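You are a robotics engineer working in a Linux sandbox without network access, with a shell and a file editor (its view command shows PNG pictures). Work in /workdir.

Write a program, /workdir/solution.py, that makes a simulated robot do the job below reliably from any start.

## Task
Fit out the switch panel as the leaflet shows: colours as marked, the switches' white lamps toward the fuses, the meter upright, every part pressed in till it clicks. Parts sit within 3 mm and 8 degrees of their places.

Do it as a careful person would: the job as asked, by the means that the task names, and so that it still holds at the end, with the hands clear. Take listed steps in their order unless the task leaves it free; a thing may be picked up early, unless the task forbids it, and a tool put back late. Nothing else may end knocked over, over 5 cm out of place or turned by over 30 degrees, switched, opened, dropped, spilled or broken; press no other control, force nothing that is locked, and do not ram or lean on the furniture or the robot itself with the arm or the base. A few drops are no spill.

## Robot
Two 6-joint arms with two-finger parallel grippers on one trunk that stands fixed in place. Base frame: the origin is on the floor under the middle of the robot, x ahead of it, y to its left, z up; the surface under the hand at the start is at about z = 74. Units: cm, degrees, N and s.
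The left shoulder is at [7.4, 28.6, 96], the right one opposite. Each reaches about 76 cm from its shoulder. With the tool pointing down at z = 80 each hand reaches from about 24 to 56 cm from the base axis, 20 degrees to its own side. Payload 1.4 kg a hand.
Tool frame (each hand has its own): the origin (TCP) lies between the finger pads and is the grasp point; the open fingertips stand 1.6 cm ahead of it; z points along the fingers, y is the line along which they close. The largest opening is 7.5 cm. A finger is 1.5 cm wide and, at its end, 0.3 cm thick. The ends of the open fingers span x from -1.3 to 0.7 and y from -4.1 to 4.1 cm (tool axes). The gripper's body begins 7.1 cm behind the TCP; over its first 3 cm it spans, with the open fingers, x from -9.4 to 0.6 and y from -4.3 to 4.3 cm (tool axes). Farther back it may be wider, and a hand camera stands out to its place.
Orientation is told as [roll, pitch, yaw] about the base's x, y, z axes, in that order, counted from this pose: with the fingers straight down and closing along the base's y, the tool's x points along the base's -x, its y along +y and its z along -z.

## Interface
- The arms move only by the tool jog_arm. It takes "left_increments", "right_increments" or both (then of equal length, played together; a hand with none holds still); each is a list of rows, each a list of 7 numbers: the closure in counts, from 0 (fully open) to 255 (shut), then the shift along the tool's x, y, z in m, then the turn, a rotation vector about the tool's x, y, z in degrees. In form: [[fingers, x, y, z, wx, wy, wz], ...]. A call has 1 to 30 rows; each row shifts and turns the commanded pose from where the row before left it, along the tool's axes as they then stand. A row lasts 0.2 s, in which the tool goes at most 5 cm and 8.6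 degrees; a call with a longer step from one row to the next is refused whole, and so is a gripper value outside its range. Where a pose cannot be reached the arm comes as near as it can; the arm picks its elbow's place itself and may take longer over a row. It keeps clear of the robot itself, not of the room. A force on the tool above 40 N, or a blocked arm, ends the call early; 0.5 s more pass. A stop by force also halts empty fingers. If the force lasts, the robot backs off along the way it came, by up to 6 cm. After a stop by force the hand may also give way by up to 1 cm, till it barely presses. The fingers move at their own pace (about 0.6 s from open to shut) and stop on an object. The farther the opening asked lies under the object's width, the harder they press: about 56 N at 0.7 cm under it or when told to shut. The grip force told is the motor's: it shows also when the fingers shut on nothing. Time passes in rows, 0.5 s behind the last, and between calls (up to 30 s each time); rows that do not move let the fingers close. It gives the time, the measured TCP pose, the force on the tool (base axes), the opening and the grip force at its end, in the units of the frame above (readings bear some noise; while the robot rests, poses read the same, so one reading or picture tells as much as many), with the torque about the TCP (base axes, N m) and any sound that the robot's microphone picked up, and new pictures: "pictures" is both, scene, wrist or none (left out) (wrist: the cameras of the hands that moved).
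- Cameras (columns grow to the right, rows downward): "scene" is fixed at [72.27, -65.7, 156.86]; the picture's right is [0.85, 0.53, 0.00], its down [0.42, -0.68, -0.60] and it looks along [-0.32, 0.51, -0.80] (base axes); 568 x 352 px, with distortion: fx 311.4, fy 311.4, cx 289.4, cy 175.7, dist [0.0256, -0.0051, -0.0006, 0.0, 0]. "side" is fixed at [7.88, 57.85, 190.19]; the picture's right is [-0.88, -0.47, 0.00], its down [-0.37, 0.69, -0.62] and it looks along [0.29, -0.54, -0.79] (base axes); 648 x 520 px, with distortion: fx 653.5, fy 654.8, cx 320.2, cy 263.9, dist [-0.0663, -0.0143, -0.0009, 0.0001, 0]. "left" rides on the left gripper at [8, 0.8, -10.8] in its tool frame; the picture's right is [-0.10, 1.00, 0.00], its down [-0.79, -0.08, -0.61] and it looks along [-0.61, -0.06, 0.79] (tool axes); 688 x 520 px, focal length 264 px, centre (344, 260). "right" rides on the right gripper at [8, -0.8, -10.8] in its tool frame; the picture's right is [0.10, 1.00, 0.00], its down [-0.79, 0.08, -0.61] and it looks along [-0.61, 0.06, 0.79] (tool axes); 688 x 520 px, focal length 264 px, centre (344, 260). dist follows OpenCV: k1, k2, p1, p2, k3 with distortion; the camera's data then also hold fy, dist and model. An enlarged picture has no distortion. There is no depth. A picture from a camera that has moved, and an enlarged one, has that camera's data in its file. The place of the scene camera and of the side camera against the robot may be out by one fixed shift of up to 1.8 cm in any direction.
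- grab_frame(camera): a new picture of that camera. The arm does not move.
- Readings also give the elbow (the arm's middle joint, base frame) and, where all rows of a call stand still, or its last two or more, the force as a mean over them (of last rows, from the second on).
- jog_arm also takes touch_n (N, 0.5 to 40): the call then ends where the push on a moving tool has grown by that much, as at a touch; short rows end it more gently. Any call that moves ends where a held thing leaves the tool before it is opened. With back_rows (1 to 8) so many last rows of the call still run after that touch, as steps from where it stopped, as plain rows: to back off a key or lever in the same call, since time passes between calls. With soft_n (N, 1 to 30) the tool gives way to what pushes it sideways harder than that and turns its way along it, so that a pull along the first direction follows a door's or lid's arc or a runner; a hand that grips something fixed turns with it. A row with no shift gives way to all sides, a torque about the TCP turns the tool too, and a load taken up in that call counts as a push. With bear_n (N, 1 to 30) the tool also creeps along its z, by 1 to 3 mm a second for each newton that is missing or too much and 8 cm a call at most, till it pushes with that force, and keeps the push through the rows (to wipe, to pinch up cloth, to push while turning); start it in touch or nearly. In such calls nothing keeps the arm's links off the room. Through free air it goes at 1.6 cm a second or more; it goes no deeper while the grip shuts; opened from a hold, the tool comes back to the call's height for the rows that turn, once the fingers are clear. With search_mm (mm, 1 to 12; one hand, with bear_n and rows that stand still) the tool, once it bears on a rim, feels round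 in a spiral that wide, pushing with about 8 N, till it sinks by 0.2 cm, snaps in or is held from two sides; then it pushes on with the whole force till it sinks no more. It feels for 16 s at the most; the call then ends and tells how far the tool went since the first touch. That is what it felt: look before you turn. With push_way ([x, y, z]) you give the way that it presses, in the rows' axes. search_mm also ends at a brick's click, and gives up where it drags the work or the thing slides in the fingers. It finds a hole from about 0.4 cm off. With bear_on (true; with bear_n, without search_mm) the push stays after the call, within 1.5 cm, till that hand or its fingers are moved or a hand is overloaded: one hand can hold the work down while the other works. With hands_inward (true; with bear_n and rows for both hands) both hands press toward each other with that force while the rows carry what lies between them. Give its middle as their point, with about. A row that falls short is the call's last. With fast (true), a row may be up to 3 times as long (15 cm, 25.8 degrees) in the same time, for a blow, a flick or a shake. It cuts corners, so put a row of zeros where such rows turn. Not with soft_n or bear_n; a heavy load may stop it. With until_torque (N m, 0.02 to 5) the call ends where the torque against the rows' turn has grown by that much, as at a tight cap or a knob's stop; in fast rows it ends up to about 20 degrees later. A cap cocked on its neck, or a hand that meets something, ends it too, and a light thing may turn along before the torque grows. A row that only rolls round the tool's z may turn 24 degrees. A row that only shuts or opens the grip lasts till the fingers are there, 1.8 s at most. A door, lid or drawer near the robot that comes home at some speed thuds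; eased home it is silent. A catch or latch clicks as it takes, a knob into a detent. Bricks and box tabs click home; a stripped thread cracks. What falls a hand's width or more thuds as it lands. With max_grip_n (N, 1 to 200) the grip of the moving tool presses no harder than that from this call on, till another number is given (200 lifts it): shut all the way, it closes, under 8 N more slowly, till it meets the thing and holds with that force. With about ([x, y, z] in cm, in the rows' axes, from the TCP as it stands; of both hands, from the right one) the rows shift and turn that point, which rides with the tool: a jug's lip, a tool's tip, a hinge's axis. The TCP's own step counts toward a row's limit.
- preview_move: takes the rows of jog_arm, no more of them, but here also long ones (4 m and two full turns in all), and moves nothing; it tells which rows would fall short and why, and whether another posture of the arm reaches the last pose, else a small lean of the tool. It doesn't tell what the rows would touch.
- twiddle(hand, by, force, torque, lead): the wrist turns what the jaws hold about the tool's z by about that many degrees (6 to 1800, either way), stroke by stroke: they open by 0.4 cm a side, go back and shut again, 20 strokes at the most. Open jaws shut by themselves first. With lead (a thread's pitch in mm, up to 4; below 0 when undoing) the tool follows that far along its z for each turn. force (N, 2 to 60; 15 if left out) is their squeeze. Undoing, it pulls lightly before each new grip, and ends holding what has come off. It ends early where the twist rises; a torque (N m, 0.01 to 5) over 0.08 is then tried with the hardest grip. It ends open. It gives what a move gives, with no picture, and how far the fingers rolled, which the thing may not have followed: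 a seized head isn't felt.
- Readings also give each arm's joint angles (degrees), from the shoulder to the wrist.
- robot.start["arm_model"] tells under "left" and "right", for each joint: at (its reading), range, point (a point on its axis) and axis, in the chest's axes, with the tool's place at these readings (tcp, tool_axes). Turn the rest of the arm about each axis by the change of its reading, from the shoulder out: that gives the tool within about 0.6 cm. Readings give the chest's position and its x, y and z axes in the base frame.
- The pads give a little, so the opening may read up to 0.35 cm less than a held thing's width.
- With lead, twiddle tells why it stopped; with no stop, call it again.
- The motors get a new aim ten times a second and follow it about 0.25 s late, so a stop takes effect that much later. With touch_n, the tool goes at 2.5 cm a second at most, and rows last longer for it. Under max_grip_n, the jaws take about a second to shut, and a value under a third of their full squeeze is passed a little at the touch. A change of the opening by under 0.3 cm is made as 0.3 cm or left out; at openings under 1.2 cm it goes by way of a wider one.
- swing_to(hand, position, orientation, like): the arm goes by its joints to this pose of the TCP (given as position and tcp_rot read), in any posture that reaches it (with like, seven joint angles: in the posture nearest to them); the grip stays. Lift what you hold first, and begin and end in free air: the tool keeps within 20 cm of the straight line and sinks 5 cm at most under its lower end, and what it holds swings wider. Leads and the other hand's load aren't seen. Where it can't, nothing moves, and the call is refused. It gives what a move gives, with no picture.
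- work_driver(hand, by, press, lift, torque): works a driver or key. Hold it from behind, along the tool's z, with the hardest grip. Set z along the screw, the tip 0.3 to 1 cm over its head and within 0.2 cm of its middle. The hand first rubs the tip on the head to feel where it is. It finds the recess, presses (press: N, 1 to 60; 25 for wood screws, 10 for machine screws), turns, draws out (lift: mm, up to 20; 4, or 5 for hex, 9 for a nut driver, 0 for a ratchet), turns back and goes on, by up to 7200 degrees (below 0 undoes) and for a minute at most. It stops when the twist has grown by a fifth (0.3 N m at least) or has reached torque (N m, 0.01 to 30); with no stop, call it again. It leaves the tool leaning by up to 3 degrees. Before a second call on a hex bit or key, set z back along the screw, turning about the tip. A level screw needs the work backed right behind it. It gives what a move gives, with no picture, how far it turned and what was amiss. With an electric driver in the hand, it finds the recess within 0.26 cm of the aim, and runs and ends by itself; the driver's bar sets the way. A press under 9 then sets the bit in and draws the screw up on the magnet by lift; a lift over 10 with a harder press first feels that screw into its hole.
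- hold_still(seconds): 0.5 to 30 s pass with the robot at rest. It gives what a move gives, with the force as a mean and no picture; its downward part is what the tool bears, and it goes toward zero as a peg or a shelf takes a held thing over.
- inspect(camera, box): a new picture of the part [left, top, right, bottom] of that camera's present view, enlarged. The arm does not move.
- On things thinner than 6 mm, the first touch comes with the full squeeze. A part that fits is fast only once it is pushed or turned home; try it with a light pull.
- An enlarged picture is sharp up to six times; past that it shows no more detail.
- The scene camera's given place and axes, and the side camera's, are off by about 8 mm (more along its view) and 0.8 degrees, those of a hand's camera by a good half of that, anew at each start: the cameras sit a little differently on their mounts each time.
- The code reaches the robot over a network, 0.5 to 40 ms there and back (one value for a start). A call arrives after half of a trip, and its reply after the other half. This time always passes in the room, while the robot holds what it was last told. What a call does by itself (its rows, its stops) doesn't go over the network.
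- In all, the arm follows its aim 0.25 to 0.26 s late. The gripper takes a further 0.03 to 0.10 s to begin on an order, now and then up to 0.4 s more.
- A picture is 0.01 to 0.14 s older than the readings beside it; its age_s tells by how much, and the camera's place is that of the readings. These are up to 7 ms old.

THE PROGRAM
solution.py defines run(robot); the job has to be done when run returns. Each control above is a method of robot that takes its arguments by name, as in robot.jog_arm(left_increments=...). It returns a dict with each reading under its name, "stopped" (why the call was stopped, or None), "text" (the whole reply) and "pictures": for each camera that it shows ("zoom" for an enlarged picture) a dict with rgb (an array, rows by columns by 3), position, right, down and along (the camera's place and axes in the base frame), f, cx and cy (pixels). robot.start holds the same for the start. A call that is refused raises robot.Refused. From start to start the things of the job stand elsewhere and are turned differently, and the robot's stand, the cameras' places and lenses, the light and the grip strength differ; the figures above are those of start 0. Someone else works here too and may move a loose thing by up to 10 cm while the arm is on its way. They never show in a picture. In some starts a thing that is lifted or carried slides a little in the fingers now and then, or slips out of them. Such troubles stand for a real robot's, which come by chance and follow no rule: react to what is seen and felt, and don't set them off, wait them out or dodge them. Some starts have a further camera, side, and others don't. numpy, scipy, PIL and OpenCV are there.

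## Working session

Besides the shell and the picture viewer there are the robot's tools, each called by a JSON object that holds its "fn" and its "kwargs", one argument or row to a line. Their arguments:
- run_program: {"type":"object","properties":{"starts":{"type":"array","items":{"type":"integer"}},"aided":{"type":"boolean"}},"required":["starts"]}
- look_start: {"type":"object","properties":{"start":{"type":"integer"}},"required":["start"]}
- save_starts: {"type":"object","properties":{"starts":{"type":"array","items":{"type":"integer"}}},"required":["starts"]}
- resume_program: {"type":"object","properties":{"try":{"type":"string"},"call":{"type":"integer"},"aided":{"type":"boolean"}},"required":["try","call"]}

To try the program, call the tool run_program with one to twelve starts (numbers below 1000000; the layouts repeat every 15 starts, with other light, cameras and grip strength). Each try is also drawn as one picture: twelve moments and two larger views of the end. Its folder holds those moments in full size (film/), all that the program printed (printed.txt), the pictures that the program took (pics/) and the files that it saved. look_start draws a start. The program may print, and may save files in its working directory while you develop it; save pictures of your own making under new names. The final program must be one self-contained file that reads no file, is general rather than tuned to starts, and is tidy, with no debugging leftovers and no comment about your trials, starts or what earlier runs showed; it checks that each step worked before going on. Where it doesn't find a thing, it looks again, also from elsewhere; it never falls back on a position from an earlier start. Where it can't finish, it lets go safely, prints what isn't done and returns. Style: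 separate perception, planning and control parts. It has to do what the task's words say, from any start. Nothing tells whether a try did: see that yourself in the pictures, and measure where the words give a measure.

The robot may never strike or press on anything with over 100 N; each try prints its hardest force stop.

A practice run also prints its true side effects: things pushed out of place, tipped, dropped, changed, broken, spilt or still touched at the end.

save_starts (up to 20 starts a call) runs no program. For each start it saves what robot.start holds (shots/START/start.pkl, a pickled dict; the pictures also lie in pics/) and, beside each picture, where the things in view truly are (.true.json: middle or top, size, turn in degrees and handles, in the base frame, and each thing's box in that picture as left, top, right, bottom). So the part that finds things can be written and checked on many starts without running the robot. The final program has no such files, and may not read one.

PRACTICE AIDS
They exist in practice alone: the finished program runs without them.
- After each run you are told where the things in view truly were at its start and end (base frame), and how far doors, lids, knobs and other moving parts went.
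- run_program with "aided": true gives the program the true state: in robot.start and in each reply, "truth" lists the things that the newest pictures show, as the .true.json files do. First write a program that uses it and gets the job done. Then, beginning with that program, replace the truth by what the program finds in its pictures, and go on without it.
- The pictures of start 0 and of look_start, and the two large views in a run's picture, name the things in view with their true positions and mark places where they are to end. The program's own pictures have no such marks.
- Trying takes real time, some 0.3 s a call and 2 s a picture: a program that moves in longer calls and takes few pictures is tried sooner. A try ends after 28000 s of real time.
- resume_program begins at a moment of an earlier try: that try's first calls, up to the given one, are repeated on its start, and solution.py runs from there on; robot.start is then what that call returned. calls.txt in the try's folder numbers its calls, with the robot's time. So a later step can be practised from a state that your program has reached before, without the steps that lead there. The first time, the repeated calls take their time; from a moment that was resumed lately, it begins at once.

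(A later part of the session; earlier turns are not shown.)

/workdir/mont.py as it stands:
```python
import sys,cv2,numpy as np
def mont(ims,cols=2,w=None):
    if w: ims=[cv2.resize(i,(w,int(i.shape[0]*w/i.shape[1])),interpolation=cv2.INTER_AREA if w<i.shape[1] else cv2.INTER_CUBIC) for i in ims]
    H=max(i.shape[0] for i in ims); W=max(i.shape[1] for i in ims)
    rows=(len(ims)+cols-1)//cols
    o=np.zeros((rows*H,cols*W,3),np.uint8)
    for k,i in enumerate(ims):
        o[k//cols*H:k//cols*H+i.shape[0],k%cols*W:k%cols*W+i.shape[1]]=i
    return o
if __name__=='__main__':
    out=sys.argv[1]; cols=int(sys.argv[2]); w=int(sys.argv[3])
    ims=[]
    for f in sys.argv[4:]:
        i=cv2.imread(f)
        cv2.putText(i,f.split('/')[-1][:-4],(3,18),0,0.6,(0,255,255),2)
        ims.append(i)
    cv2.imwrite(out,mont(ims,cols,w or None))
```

```bash
cd /workdir && cat src/g1_routes.py src/h_control.py
```

```text
# =============================================================================================
# Planning: room, routes and viewpoints
# =============================================================================================

FAR = 6.0       # gaps wider than this are all alike


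def box_planes(low, high):
    return np.c_[np.r_[np.eye(3), -np.eye(3)], np.r_[-np.asarray(high, float), low]]


class Body:
    """A convex obstacle."""

    def __init__(self, T, planes, points):
        self.planes = moved_planes(T, planes)
        points = apply(T, points)
        self.low, self.high = points.min(axis=0), points.max(axis=0)

    @staticmethod
    def box(low, high, T=np.eye(4)):
        return Body(T, box_planes(low, high), corners(low, high))


def gap_to(bodies, balls, far=FAR):
    """For each set of balls in a stack, its least distance from the bodies."""
    flat = balls.reshape(-1, 4)
    gaps = np.full(len(flat), far)
    if not len(flat):
        return np.zeros(balls.shape[:-2])
    low, high = (flat[:, :3] - flat[:, 3:]).T - far, (flat[:, :3] + flat[:, 3:]).T + far
    lowest, highest = low.min(axis=1), high.max(axis=1)
    for body in bodies:
        if np.all(lowest < body.high) and np.all(highest > body.low):
            near = np.nonzero(low[2] < body.high[2])[0]
            for axis in (0, 1):
                near = near[(low[axis, near] < body.high[axis]) & (high[axis, near] > body.low[axis])]
            distance = (body.planes[:, :3] @ flat[near, :3].T + body.planes[:, 3:]).max(axis=0)
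            gaps[near] = np.minimum(gaps[near], distance - flat[near, 3])
    return gaps.reshape(balls.shape[:-1]).min(axis=-1)


def height_of(balls):
    """How far each set of balls stays above the table."""
    return (balls[..., 2] - balls[..., 3]).min(axis=-1) - TABLE


def stand_bodies(chain):
    """The robot's stand and the feet of its arms, with the room that the robot keeps to them."""
    x, y, z = chain.base[:3, 3]
    middle = y - SIDE[chain.hand] * 30
    return ([Body.box([x - 20, middle - 42, 0], [x + 11, middle + 42, z - 4.5]),
             Body.box([x - 20, middle - 6, 0], [x - 2, middle + 6, 200])]
            + [Body.box([x - 7, foot - 7, 0], [x + 8, foot + 7, z + 6])
               for foot in (middle - 30, middle + 30)])


class Room:
    """What one arm has to keep clear of, with what it holds."""

    def __init__(self, chain, bodies, opening, load=None):
        self.chain, self.bodies = chain, bodies
        self.stand = stand_bodies(chain)
        self.hand = hand_balls(opening)
        if load is not None:
            self.hand = np.r_[self.hand, np.c_[load, np.zeros(len(load))]]

    def arm_gap(self, frames):
        """The gap of the arm's links to things, and of the hand to the robot itself."""
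        arm, hand = link_balls(frames), carried(frames[-1], HAND_BALLS)
        to_upper_arm = np.linalg.norm(hand[..., None, :3] - arm[..., None, :5, :3], axis=-1)
        to_upper_arm = (to_upper_arm - hand[..., 3:] - arm[..., None, :5, 3]).min(axis=(-1, -2))
        return np.min([gap_to(self.bodies, arm), height_of(arm), gap_to(self.stand, hand) + 1,
                       gap_to(self.stand, arm[..., -4:, :]) + 1, to_upper_arm + 1], axis=0)

    def gap(self, q):
        frames = self.chain.frames(q)
        hand = carried(frames[-1], self.hand)
        return np.min([self.arm_gap(frames), gap_to(self.bodies, hand), height_of(hand)], axis=0)

    def leg_is_free(self, start, end, wanted, ends):
        """Whether a straight leg keeps the wanted gap; near the route's ends a smaller one does."""
        path = np.linspace(start, end, int(np.abs(end - start).max() / 2) + 3)
        tips = self.chain.tool(path)[:, :3, 3]
        needed = np.min([np.full(len(path), wanted)]
                        + [gap - 0.15 + 0.3 * np.linalg.norm(tips - tip, axis=1) for tip, gap in ends],
                        axis=0)
        return np.all(self.gap(path) >= needed)

    def raised(self, q, height):
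        """Joints for the tool lifted by so much; drawn in as well where that is out of reach."""
        T = self.chain.tool(q)
        inward = unit((self.chain.base[:3, 3] - T[:3, 3]) * [1, 1, 0])
        for share in (0, 0.3, 0.7):
            lifted = self.chain.joints_for(shift(height * (EZ + share * inward)) @ T)
            if joint_margin(lifted) > 1:
                return lifted
        return np.clip(q - height * np.array([0, 1.0, 0.2, 0, 0, 0]), JOINT_LOW, JOINT_HIGH)

    def route(self, start, goal, wanted=3.0):
        """Waypoints from one set of joint angles to another, or None."""
        ends = [(self.chain.tool(q)[:3, 3], self.gap(q)) for q in (start, goal)]
        known = {}

        def free(waypoints):
            legs = list(zip([start] + waypoints, waypoints))
            for a, b in legs:
                key = a.tobytes() + b.tobytes()
                if key not in known:
                    known[key] = self.leg_is_free(a, b, wanted, ends)
                if not known[key]:
                    return False
            return True

        def ways(q):
            return [[]] + [[self.raised(q, h) for h in heights] for heights in ([4], [4, 9], [4, 16])]

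        def drawn_in(q):
            return np.array([q[0], -5, 85, 65, 0, q[5]])

        options = sorted(itertools.product(ways(start), ways(goal)), key=lambda o: len(o[0] + o[1]))
        for detour in ([], [drawn_in(goal)], [drawn_in(start)], [drawn_in(start), drawn_in(goal)]):
            for out, back in options:
                if free(out + detour + back[::-1] + [goal]):
                    return out + detour + back[::-1] + [goal]
        return self.route(start, goal, wanted / 2) if wanted > 1 else None


def gazes(chain, target, distances, elevations, azimuths, lifts=(18, 28)):
    """Joint angles at which the camera has the target in the clear part of its picture.

    Elevation and azimuth tell from where it is seen; lift is its angle above the picture's middle.
    """
    distance, elevation, azimuth, lift, spin = np.array(list(itertools.product(
        distances, elevations, azimuths, lifts, range(0, 360, 20))), float).T
    cameras = (shift(target) @ turn(EZ, azimuth) @ turn(EY, -90 - elevation) @ turn(EZ, spin)
               @ shift(-distance[:, None] * EZ) @ turn(EX, -lift))
    q = chain.joints_for(cameras @ inv(chain.mount))
    return q[joint_margin(q) > 6]


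def in_sight(chain, q, points, blinds, opening, framing):
    """For each set of joint angles, which of the points the hand's camera would show."""
    own = View(framing.rgb, framing.lens, chain.mount, WOOD, hand_blinds(np.eye(4), opening))
    tools = chain.tool(q)
    local = apply(inv(tools), points)
    seen = own.shows(local.reshape(-1, 3), border=20, grown=0.4).reshape(local.shape[:2])
    for row, eye in zip(seen, apply(tools, chain.mount[:3, 3])):
        for planes in blinds:
            row[row] = ray_entry(planes, eye, points[row]) > 1
    return seen
# =============================================================================================
# Control: one arm
# =============================================================================================

FRICTION_LAG = np.array([0.35, 1.15, 0.45, 0.75, 0.55, 0.5])     # degrees a joint trails its aim
SAG = np.array([0, 0, 0.3, 0, 0, 0])                             # degrees it settles below its aim
SHAKE = 2 * FRICTION_LAG * [1, 1, -1, -1, 1, 1]
YIELD = np.array([0.01, 0.033, 0.033, 0.35, 0.4, 0.4])           # degrees a N m of a push, unread
NO_FORCE = np.zeros(3)
JABS = (31, 37, 43)                                              # N; a jab is too short to block the arm


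class Setback(Exception):
    """A step did not work out."""


class Stop(Setback):
    """The robot has ended a move early."""


class Arm:
    """Drives one arm in joint space, and keeps track of what it has been told.

    The joints are soft: an aim beyond a contact is a force, and a shake frees them of friction.
    """

    def __init__(self, robot, hand, pair):
        self.robot, self.hand, self.pair = robot, hand, pair
        self.chain = Chain(robot.start, hand)
        self.wood = WOOD
        self.closure = 0
        self.grip = None
        self.clicks = 0
        self.note(robot.start)
        self.aim = self.q

    def note(self, reply):
        self.reply = reply
        self.q = self.chain.read_joints(reply)
        self.opening = reply[self.hand + "_opening"]

    def order(self, control, **arguments):
        """Calls one of the robot's controls, and takes in its readings and sounds."""
        reply = control(**arguments)
        self.clicks += "snap" in reply["text"] or "click" in reply["text"]
        if self.hand + "_position" in reply:
            self.note(reply)
        return reply

    @property
    def tool(self):
        return self.chain.tool(self.q)

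    def reset_aim(self):
        """Makes the last joint readings the robot's aim, whatever it was before."""
        self.aim = np.clip(self.q, JOINT_LOW - 1, JOINT_HIGH + 1)
        T = self.chain.nominal(self.aim)
        angles = Rotation.from_matrix(T[:3, :3] @ TOOL_DOWN).as_euler("xyz", degrees=True)
        try:
            self.order(self.robot.swing_to, hand=self.hand, position=T[:3, 3].tolist(),
                       orientation=angles.tolist(), like=list(self.reply[self.hand + "_joint angles"]))
        except self.robot.Refused as refusal:
            print(f"The {self.hand} arm keeps its aim: {refusal}")

    def play(self, aims, **options):
        """Runs through joint aims, one a row."""
        if not np.all(np.isfinite(aims)):
            raise Setback("a pose is out of reach")
        for first in range(0, len(aims), 30):
            chunk = np.array(aims[first:first + 30])
            poses = self.chain.nominal(np.r_[[self.aim], chunk])
            rows = [[int(self.closure), *(step[3:] / 100).tolist(), *step[:3].tolist()]
                    for step in twist_of(inv(poses[:-1]) @ poses[1:])]
            reply = self.order(self.robot.jog_arm, **{self.hand + "_increments": rows}, **options)
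            self.aim = chunk[-1]
            if reply["stopped"] or "out of reach" in reply["text"]:
                for arm in self.pair.values():
                    arm.note(reply)
                    arm.reset_aim()
                raise Stop(reply["stopped"] or "a pose is out of reach")

    def paced(self, waypoints, step):
        """Aims along straight legs in joint space, at most step cm and 2 step degrees apart."""
        if not np.all(np.isfinite(waypoints)):
            raise Setback("a pose is out of reach")
        legs = zip([self.aim] + list(waypoints), waypoints)
        path = np.concatenate([[self.aim]] + [np.linspace(a, b, 61)[1:] for a, b in legs])
        poses = self.chain.nominal(path)
        moves = twist_of(inv(poses[:-1]) @ poses[1:])
        effort = np.r_[0, np.cumsum(np.maximum(np.linalg.norm(moves[:, :3], axis=1) / 2,
                                               np.linalg.norm(moves[:, 3:], axis=1)) / step + 1e-9)]
        count = int(effort[-1]) + 2
        weights = np.minimum(np.minimum(np.arange(count), np.arange(count)[::-1]) + 1, 2)
        marks = np.cumsum(weights) / weights.sum() * effort[-1]
        return list(np.stack([np.interp(marks, effort, joint) for joint in path.T], axis=1))

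    def move(self, waypoints, settle=True, step=3.8):
        """Goes through joint angles in free air."""
        aims = self.paced([q - SAG for q in waypoints], step)
        self.play(aims + [aims[-1] + (-1) ** i * (1 - i / 12) * SHAKE for i in range(13 * settle)])

    def aim_for(self, T, force=NO_FORCE, point=None):
        """The aim at which the tool, standing at T, pushes with this force at a point."""
        q = self.chain.joints_for(T)
        load = torques(self.chain, q, T[:3, 3] if point is None else point, force)
        return q + load * (1 / STIFFNESS + YIELD) - SAG

    def pushing_tool(self, force, point):
        """The tool's pose while it pushes so."""
        return self.chain.tool(self.q - YIELD * torques(self.chain, self.q, point, force))

    def glide(self, legs, shake=0.5, rest=6):
        """Goes slowly through pairs of an aim and a number of rows, under a shake that dies away."""
        aims = [self.aim]
        for aim, rows in legs:
            aims += list(np.linspace(aims[-1], aim, rows + 1)[1:])
        shakes = np.r_[np.full(len(aims) - 1, shake), np.linspace(shake, 0, rest + 1)[1:]]
        aims = aims[1:] + [aims[-1]] * rest
        self.play([aim + (-1) ** i * size * SHAKE for i, (aim, size) in enumerate(zip(aims, shakes))])

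    def slide_to(self, T, force=NO_FORCE, point=None, pace=0.4):
        """Takes the tool along a straight line, and ends pushing with a force."""
        start = self.chain.tool(self.aim + SAG)
        change = np.r_[rotvec(T[:3, :3] @ start[:3, :3].T), T[:3, 3] - start[:3, 3]]
        rows = int(max(np.linalg.norm(change[3:]) / pace, np.linalg.norm(change[:3]) / 3)) + 3
        between = [about(start[:3, 3], nudge(change * k / rows)) @ start for k in range(1, rows)]
        aims = [self.aim_for(tool) for tool in between]
        legs = [(aim, 1) for aim in aims if np.all(np.isfinite(aim))]
        self.glide(legs + [(self.aim_for(T), rows - len(legs)), (self.aim_for(T, force, point), 3)])

    def reach(self, T, tolerance=0.1, tries=2):
        """Slides the tool to a pose in free air, and makes up for what the readings say it misses."""
        self.slide_to(T)
        for _ in range(tries):
            miss = self.chain.joints_for(T) - self.q
            if np.linalg.norm(apply(self.tool, TIP) - apply(T, TIP)) < tolerance:
                break
            self.glide([(self.aim + 0.7 * np.clip(miss, -FRICTION_LAG, FRICTION_LAG), 2)], shake=0.8, rest=8)

    def bear_down(self, touch, point, travel):
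        """Presses on a point that may sink so far: harder and harder till a click, at last in jabs."""
        clicks, top, force = self.clicks, point[2], 0

        def aim(force):
            return self.aim_for(shift(point) @ touch.stance, -force * EZ, point)

        for harder in [*np.linspace(0, touch.strength, 4)[1:], *JABS]:
            if self.clicks > clicks:
                break
            if not force:
                force = 3
                self.slide_to(shift(point) @ touch.stance, -force * EZ, point)
            sunk = top - (self.pushing_tool(-force * EZ, point) @ inv(touch.stance))[2, 3]
            point, steady = np.r_[point[:2], top - np.clip(sunk, 0, travel)], min(harder, touch.strength)
            try:
                if steady > force:
                    self.glide([(aim(steady), 2 + int(steady - force) // 3)], shake=0.25, rest=3)
                force = steady
                if harder > steady and self.clicks == clicks:
                    jab = steady + (harder - steady) * np.array([0.6, 1, 1, 0.5, 0])
                    self.play([aim(push) for push in jab], fast=True)
            except Stop:
                force = 0
        self.glide([(aim(0), 3 + int(force / 4))], shake=0, rest=1)

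    def set_opening(self, opening, **options):
        self.closure = round(255 * np.clip(1 - opening / WIDEST, 0, 1))
        self.play([self.aim] * 3, **options)

    def view(self, picture):
        lens = np.array([[picture["f"], 0, picture["cx"] - 0.5], [0, picture["f"], picture["cy"] - 0.5],
                         [0, 0, 1]])
        tool = self.tool
        return View(np.asarray(picture["rgb"]), lens, tool @ self.chain.mount, self.wood,
                    hand_blinds(tool, self.opening))

    def framing(self):
        """The geometry of the camera's whole view from here, without taking a picture."""
        return self.view(self.robot.start["pictures"][self.hand])

    def look(self):
        return self.view(self.order(self.robot.grab_frame, camera=self.hand)["pictures"][self.hand])

    def look_at(self, points, border=8):
        """An enlarged view of these points."""
        whole = self.framing()
        pixels = np.clip(whole.project(points), 0, whole.size)
        middle = (pixels.min(axis=0) + pixels.max(axis=0)) / 2
        zoom = np.clip(np.min(whole.size / (np.ptp(pixels, axis=0) + 2 * border)), 1.05, 6)
        half = whole.size / zoom / 2
        middle = np.clip(middle, half, whole.size - half)
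        box = np.r_[np.ceil(middle - half), np.floor(middle + half)].astype(int).tolist()
        return self.view(self.order(self.robot.inspect, camera=self.hand, box=box)["pictures"]["zoom"])
```

```bash
cd /workdir && python3 mont.py v/a.png 4 480 runs/034_start65/f{336,339,342,347}.jpg runs/034_start66/f{297,300,303,308}.jpg runs/034_start73/f{289,292,295,300}.jpg runs/034_start64/f{449,451,455,458}.jpg && cat src/e_vision.py
```

```text
# =============================================================================================
# Perception: pictures, colours, and the fitting of shapes
# =============================================================================================

# Tints, told by log(red / green) and log(blue / green) against the bench's wood:
# direction and its tolerance in degrees, and the strength from which the tint counts.
TINTS = {"red": (0, 28, 0.5), "orange": (-60, 17, 0.45), "yellow": (-90, 11, 0.5),
         "green": (198, 28, 0.45), "blue": (126, 24, 0.8)}
NEUTRAL = np.array([-0.2, 0.33])
WOOD = np.array([190.0, 152.0, 106.0])


def wood_colour(rgb):
    hsv = cv2.cvtColor(rgb, cv2.COLOR_RGB2HSV)
    wooden = cv2.inRange(hsv, (9, 60, 70), (25, 180, 255)) > 0
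    return np.median(rgb[wooden], axis=0) if wooden.mean() > 0.1 else WOOD


def level(colour, logs):
    """A measure that is higher on things of this colour than around them."""
    red, green, blue = np.moveaxis(logs, -1, 0)
    if colour in TINTS:
        way = np.radians(TINTS[colour][0])
        return (red - green) * np.cos(way) + (blue - green) * np.sin(way)
    if colour in ("black", "hole"):
        return -np.maximum(np.maximum(red, green - 0.2), blue - 0.55)
    if colour == "white":
        return np.minimum(np.minimum(red + 0.55, green + 0.35), blue)
    if colour == "timber":
        return 2 * green
    return 2 * (blue - 0.6 * red)


def likeness(colour, logs):
    """From 0 to 1: how surely a pixel has this colour."""
    red, green, blue = np.moveaxis(logs, -1, 0)
    tint = np.stack([red - green, blue - green], axis=-1)
    if colour in TINTS:
        way, tolerance, strength = TINTS[colour]
        off = np.abs((heading(tint) - way + 180) % 360 - 180)
        return (ramp(level(colour, logs), 0.6 * strength, 1.4 * strength)
                * ramp(off, 1.4 * tolerance, 0.6 * tolerance))
    grey = ramp(np.linalg.norm(tint - NEUTRAL, axis=-1), 0.36, 0.2)
    if colour == "hole":
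        return ramp(level(colour, logs), 0.8, 1.3)
    if colour == "black":
        darkness = level(colour, logs)
        return np.maximum(ramp(darkness, 1.0, 1.4), grey * ramp(darkness, 0.3, 0.7))
    if colour == "timber":
        return ramp(np.linalg.norm(tint, axis=-1), 0.25, 0.12) * ramp(green, -0.9, -0.5)
    return grey * (ramp(green, -0.4, 0.0) if colour == "white" else ramp(green, -0.9, -0.5))


class View:
    """A picture, its camera's pose, and the convex bodies that may hide things in it."""

    def __init__(self, rgb, lens, camera, wood, blinds=()):
        self.rgb, self.lens, self.camera, self.wood = rgb, lens, camera, wood
        self.blinds = list(blinds)
        self.eye = camera[:3, 3]
        self.size = np.array(rgb.shape[1::-1])

    def with_blinds(self, blinds):
        return View(self.rgb, self.lens, self.camera, self.wood, self.blinds + list(blinds))

    def logs(self, rgb):
        """Colours against the wood's. Red burns out first on warm colours; it then counts like green."""
        red, green, blue = np.moveaxis(np.log(rgb + 12.0) - np.log(self.wood + 12.0), -1, 0)
        burnt = (rgb[..., 0] > 246) & (blue < green)
        return np.stack([np.where(burnt, np.maximum(red, green), red), green, blue], axis=-1)

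    def project(self, points):
        local = apply(inv(self.camera), points)
        return local[..., :2] / np.maximum(local[..., 2:], 1e-3) * self.lens[0, 0] + self.lens[:2, 2]

    def rays(self, pixels):
        flat = (np.asarray(pixels, float) - self.lens[:2, 2]) / self.lens[0, 0]
        return unit(np.concatenate([flat, np.ones_like(flat[..., :1])], -1) @ self.camera[:3, :3].T)

    def on_level(self, pixels, height):
        """Where these pixels' rays meet a level plane."""
        rays = self.rays(pixels)
        return self.eye + rays * ((height - self.eye[2]) / np.minimum(rays[..., 2:], -1e-3))

    def shows(self, points, border=2.0, grown=0.1):
        pixels = self.project(points)
        seen = np.all((pixels > border) & (pixels < self.size - 1 - border), axis=-1)
        for planes in self.blinds:
            seen &= ray_entry(planes, self.eye, points, grown) > 1
        return seen

    def sample(self, pixels):
        pixels = pixels.astype(np.float32)
        if not hasattr(self, "smooth"):
            self.smooth = cv2.GaussianBlur(self.rgb.astype(np.float32), (0, 0), 0.7)
        return cv2.remap(self.smooth, pixels[..., 0], pixels[..., 1], cv2.INTER_LINEAR,
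                         borderMode=cv2.BORDER_REPLICATE)


def outline_points(shape, T, view):
    """The points of the shape's outlines that the view shows, with tangent, outward way, colour."""
    eye = apply(inv(T), view.eye)
    ray = unit(shape.core - eye)
    kept = np.nonzero(np.sum(ray * shape.first, axis=1) * np.sum(ray * shape.second, axis=1) < 0)[0]
    along, owner, colour = shape.along[kept], shape.owner[kept], shape.colour[kept]
    outward = unit(np.cross(along, ray[kept]))
    first, second = shape.first[kept], shape.second[kept]
    outward *= np.sign(np.sum(outward * (first + second), axis=1, keepdims=True))
    face = np.where(np.sum(outward * (first - second), axis=1, keepdims=True) > 0, first, second)
    points = shape.core[kept] + shape.bevel[kept, None] * face
    seen = view.shows(apply(T, points)) & (np.abs(np.sum(along * ray[kept], axis=1)) < 0.99)
    for number, prism in enumerate(shape.prisms):
        if not prism.flat:
            hidden = ray_entry(prism.planes, eye, points, -0.015) < 1
            merged = np.isfinite(ray_entry(prism.planes, eye, points + 0.05 * outward))
            merged &= (colour == prism.colour) & ~shape.printed[kept]
            seen &= (owner == number) | ~(hidden | merged)
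    return points[seen], along[seen], outward[seen], colour[seen]


def find_edges(shape, T, view, reach):
    """Looks across the shape's outlines, up to reach cm to each side, for the picture's edges.

    Gives the outline points, their pixel normals, the pixels found, the pixels per cm there,
    and whether an edge was found.
    """
    points, along, outward, colour = outline_points(shape, T, view)
    if not len(points):
        return points, np.zeros((0, 2)), np.zeros((0, 2)), np.zeros(0), np.zeros(0, bool)
    pixels = view.project(apply(T, points))
    tangent = unit(view.project(apply(T, points + 0.01 * along)) - pixels)
    normal = (view.project(apply(T, points + 0.01 * outward)) - pixels) / 0.01
    normal -= tangent * np.sum(normal * tangent, axis=1, keepdims=True)
    scale, normal = np.linalg.norm(normal, axis=1), unit(normal)
    step = np.maximum(reach * scale / 14, 0.5)
    places = np.arange(-18, 19)
    lines = pixels[:, None] + (step[:, None] * places)[..., None] * normal[:, None]
    rgb = sum(view.sample(lines + side * tangent[:, None]) for side in (-1.5, 0, 1.5)) / 3
    logs = view.logs(rgb)
    levels = np.zeros(rgb.shape[:2])
    for name in set(colour):
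        levels[colour == name] = level(name, logs[colour == name])
    fall = -gaussian_filter1d(levels, 1.6, axis=1, order=1)
    contrast = np.linalg.norm(gaussian_filter1d(rgb, 1.4, axis=1, order=1), axis=2)
    fall[colour == "metal"] = np.abs(fall[colour == "metal"])       # it may mirror light or dark
    merit = np.sqrt(np.clip(fall, 0, None) * contrast) * np.exp(-0.5 * (places / 14) ** 2)
    rough = merit.argmax(axis=1)
    best = np.where(np.abs(places - places[rough, None]) <= 3, contrast, -1).argmax(axis=1)
    best = np.clip(best, 1, len(places) - 2)
    rows = np.arange(len(points))
    before, peak, after = (contrast[rows, best + k] for k in (-1, 0, 1))
    fine = np.clip(0.5 * (before - after) / np.minimum(before - 2 * peak + after, -1e-6), -1, 1)
    found = (peak >= np.maximum(before, after)) & (peak > 1.2) & (fall[rows, rough] > 0.02)
    found &= np.abs(places[best]) < 16
    return points, normal, pixels + ((places[best] + fine) * step)[:, None] * normal, scale, found


class Fit:
    """A fitted pose, its information matrix, and the share of the outlines that bear it out."""

    def __init__(self, T, information, share, count):
        self.pose, self.information, self.share, self.count = T, information, share, count


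def fit_shape(shape, guess, views, spread, reaches=(0.4, 0.25, 0.12, 0.07, 0.05), expected=None,
              axes=np.eye(3)):
    """Moves the shape till its outlines lie on the views' edges.

    spread tells how far the pose may lie from the expected one: degrees about the axes, then cm
    along them at the shape's centre. A seventh unknown takes up the swelling of bright or dark
    things by blur, which would otherwise pass for distance.
    """
    expected = guess if expected is None else expected
    basis = block_diag(axes, axes, 1)
    prior = basis @ np.diag(1 / np.r_[spread, 0.5] ** 2) @ basis.T
    T, swelling = guess, 0.0
    for reach in reaches:
        edges = [find_edges(shape, T, view, reach) for view in views]
        for _ in range(3):
            centre = apply(T, shape.centre)
            rows, misses, scales = [], [], []
            for view, (points, normal, pixels, scale, found) in zip(views, edges):
                world = apply(T, points[found])
                local = apply(inv(view.camera), world)
                normal, depth = normal[found], local[:, 2:]
                slope = np.c_[normal, -np.sum(normal * local[:, :2], axis=1) / depth[:, 0]]
                slope = slope * view.lens[0, 0] / depth @ view.camera[:3, :3].T
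                rows.append(np.c_[np.radians(np.cross(world - centre, slope)), slope,
                                  np.ones(len(world))])
                misses.append(np.sum((pixels[found] - view.project(world)) * normal, axis=1))
                scales.append(scale[found])
            rows, misses, scales = map(np.concatenate, (rows, misses, scales))
            noises = np.hypot(0.6, (0.008 + reach / 8) * scales)
            misses -= swelling
            weight = 1 / (noises ** 2 + misses ** 2) / 4
            information = rows.T @ (weight[:, None] * rows)
            strayed = np.r_[rotvec(T[:3, :3] @ expected[:3, :3].T),
                            centre - apply(expected, shape.centre), swelling]
            step = np.linalg.solve(information + prior, rows.T @ (weight * misses) - prior @ strayed)
            T, swelling = about(centre, nudge(step[:6])) @ T, swelling + step[6]
    count = sum(len(found) for *_, found in edges)
    coupling = information[:6, 6]
    information = information[:6, :6] - np.outer(coupling, coupling) / (information + prior)[6, 6]
    return Fit(T, information, np.sum(np.abs(misses) < np.hypot(1.2, 0.045 * scales)) / max(count, 1), count)


class Patch(View):
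    """The part of a view around a point, as a camera aimed at that point would show it.

    A pixel is clear if no blind lies before the point's distance; in a level patch, before its height.
    """

    def __init__(self, view, point, radius, density, is_level=False):
        half = int(radius * density) + 1
        focal = density * np.linalg.norm(point - view.eye)
        axes = align(view.camera[:3, 2], point - view.eye) @ view.camera[:3, :3]
        lens = np.array([[focal, 0, half], [0, focal, half], [0, 0, 1]])
        super().__init__(np.zeros((2 * half + 1,) * 2 + (3,)), lens, pose(axes, view.eye), view.wood)
        grid = np.stack(np.meshgrid(*[np.arange(2 * half + 1)] * 2), axis=-1).reshape(-1, 2)
        points = self.on_level(grid, point[2]) if is_level else self.eye + self.rays(grid) * focal / density
        self.rgb = view.sample(view.project(points).reshape(*self.size, 2))
        self.clear = view.shows(points).reshape(self.size).astype(np.float32)
        self.maps = {}

    def likeness(self, colour):
        if colour not in self.maps:
            self.maps[colour] = likeness(colour, self.logs(self.rgb)).astype(np.float32) * self.clear
        return self.maps[colour]

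    def paint(self, shape, T):
        """For each colour the pixels where the shape would show it, and the rim around them all."""
        height = apply(inv(T), self.eye)[2]
        names = sorted(set(shape.colour))
        canvas = np.zeros(self.size, np.uint8)
        for prism in sorted(shape.prisms, key=lambda p: (
                -abs(height - np.clip(height, p.bottom, p.top)), p.flat == (height > p.top))):
            pixels = np.clip(self.project(apply(T, prism.vertices)), -2000, 2000)
            cv2.fillConvexPoly(canvas, cv2.convexHull(np.round(pixels * 8).astype(np.int32)),
                               names.index(prism.colour) + 1, shift=3)
        rim = (cv2.dilate(canvas, np.ones((7, 7))) > 0) & (canvas == 0)
        return {name: canvas == number + 1 for number, name in enumerate(names)}, rim

    def terms(self, shape, T):
        """Pairs of evidence and mask; their products add up to the support for this pose."""
        masks, rim = self.paint(shape, T)
        terms = [(2 * self.likeness(name) - 0.7 * self.clear - 0.3, mask)
                 for name, mask in masks.items()]
        return terms + [(-self.likeness(shape.prisms[0].colour), rim)]

    def support(self, shape, T):
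        """How well the colours bear the pose out, from -1 to 1, and the share of it in sight."""
        terms = self.terms(shape, T)
        body = np.any([mask for _, mask in terms[:-1]], axis=0)
        in_sight = self.clear[body].sum()
        total = sum((evidence * self.clear)[mask].sum() for evidence, mask in terms)
        return total / max(in_sight, 1), in_sight / max(body.sum(), 1)

    def slide(self, shape, T):
        """The level shift of the shape that the colours bear out best, and the support for it."""
        terms = self.terms(shape, T)
        left, top, width, height = cv2.boundingRect(terms[-1][1].astype(np.uint8))
        if not width:
            return -np.inf, T
        window = np.s_[top:top + height, left:left + width]
        total = sum(cv2.matchTemplate(evidence, mask[window].astype(np.float32), cv2.TM_CCORR)
                    for evidence, mask in terms if mask.any())
        _, best, _, corner = cv2.minMaxLoc(total)
        centre = apply(T, shape.centre)
        moved = self.on_level(self.project(centre) + corner - [left, top], centre[2])
        return best, shift(moved - centre) @ T


def patch_for(shape, view, point, slack, fineness=1.0, is_level=False):
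    return Patch(view, point, 1.15 * shape.radius + slack, fineness * max(24 / shape.radius, 6), is_level)


def rough_poses(shape, rests, view, near, slack, count=4):
    """The likeliest few unlike poses of a shape that rests on a level top close to a point."""
    patch = patch_for(shape, view, near + EZ * apply(rests[0], shape.centre)[2], slack, is_level=True)
    step = 12 if shape.radius < 5 else 4
    tried = []
    for rest, yaw in itertools.product(rests, range(0, 360, step)):
        tried.append(patch.slide(shape, shift(near) @ turn(EZ, yaw) @ rest))
    chosen = []
    for _, T in sorted(tried, key=lambda item: -item[0]):
        if len(chosen) < count and all(np.linalg.norm(rotvec(T[:3, :3].T @ other[:3, :3])) > 2.5 * step
                                       for other in chosen):
            chosen.append(T)
    return chosen
```

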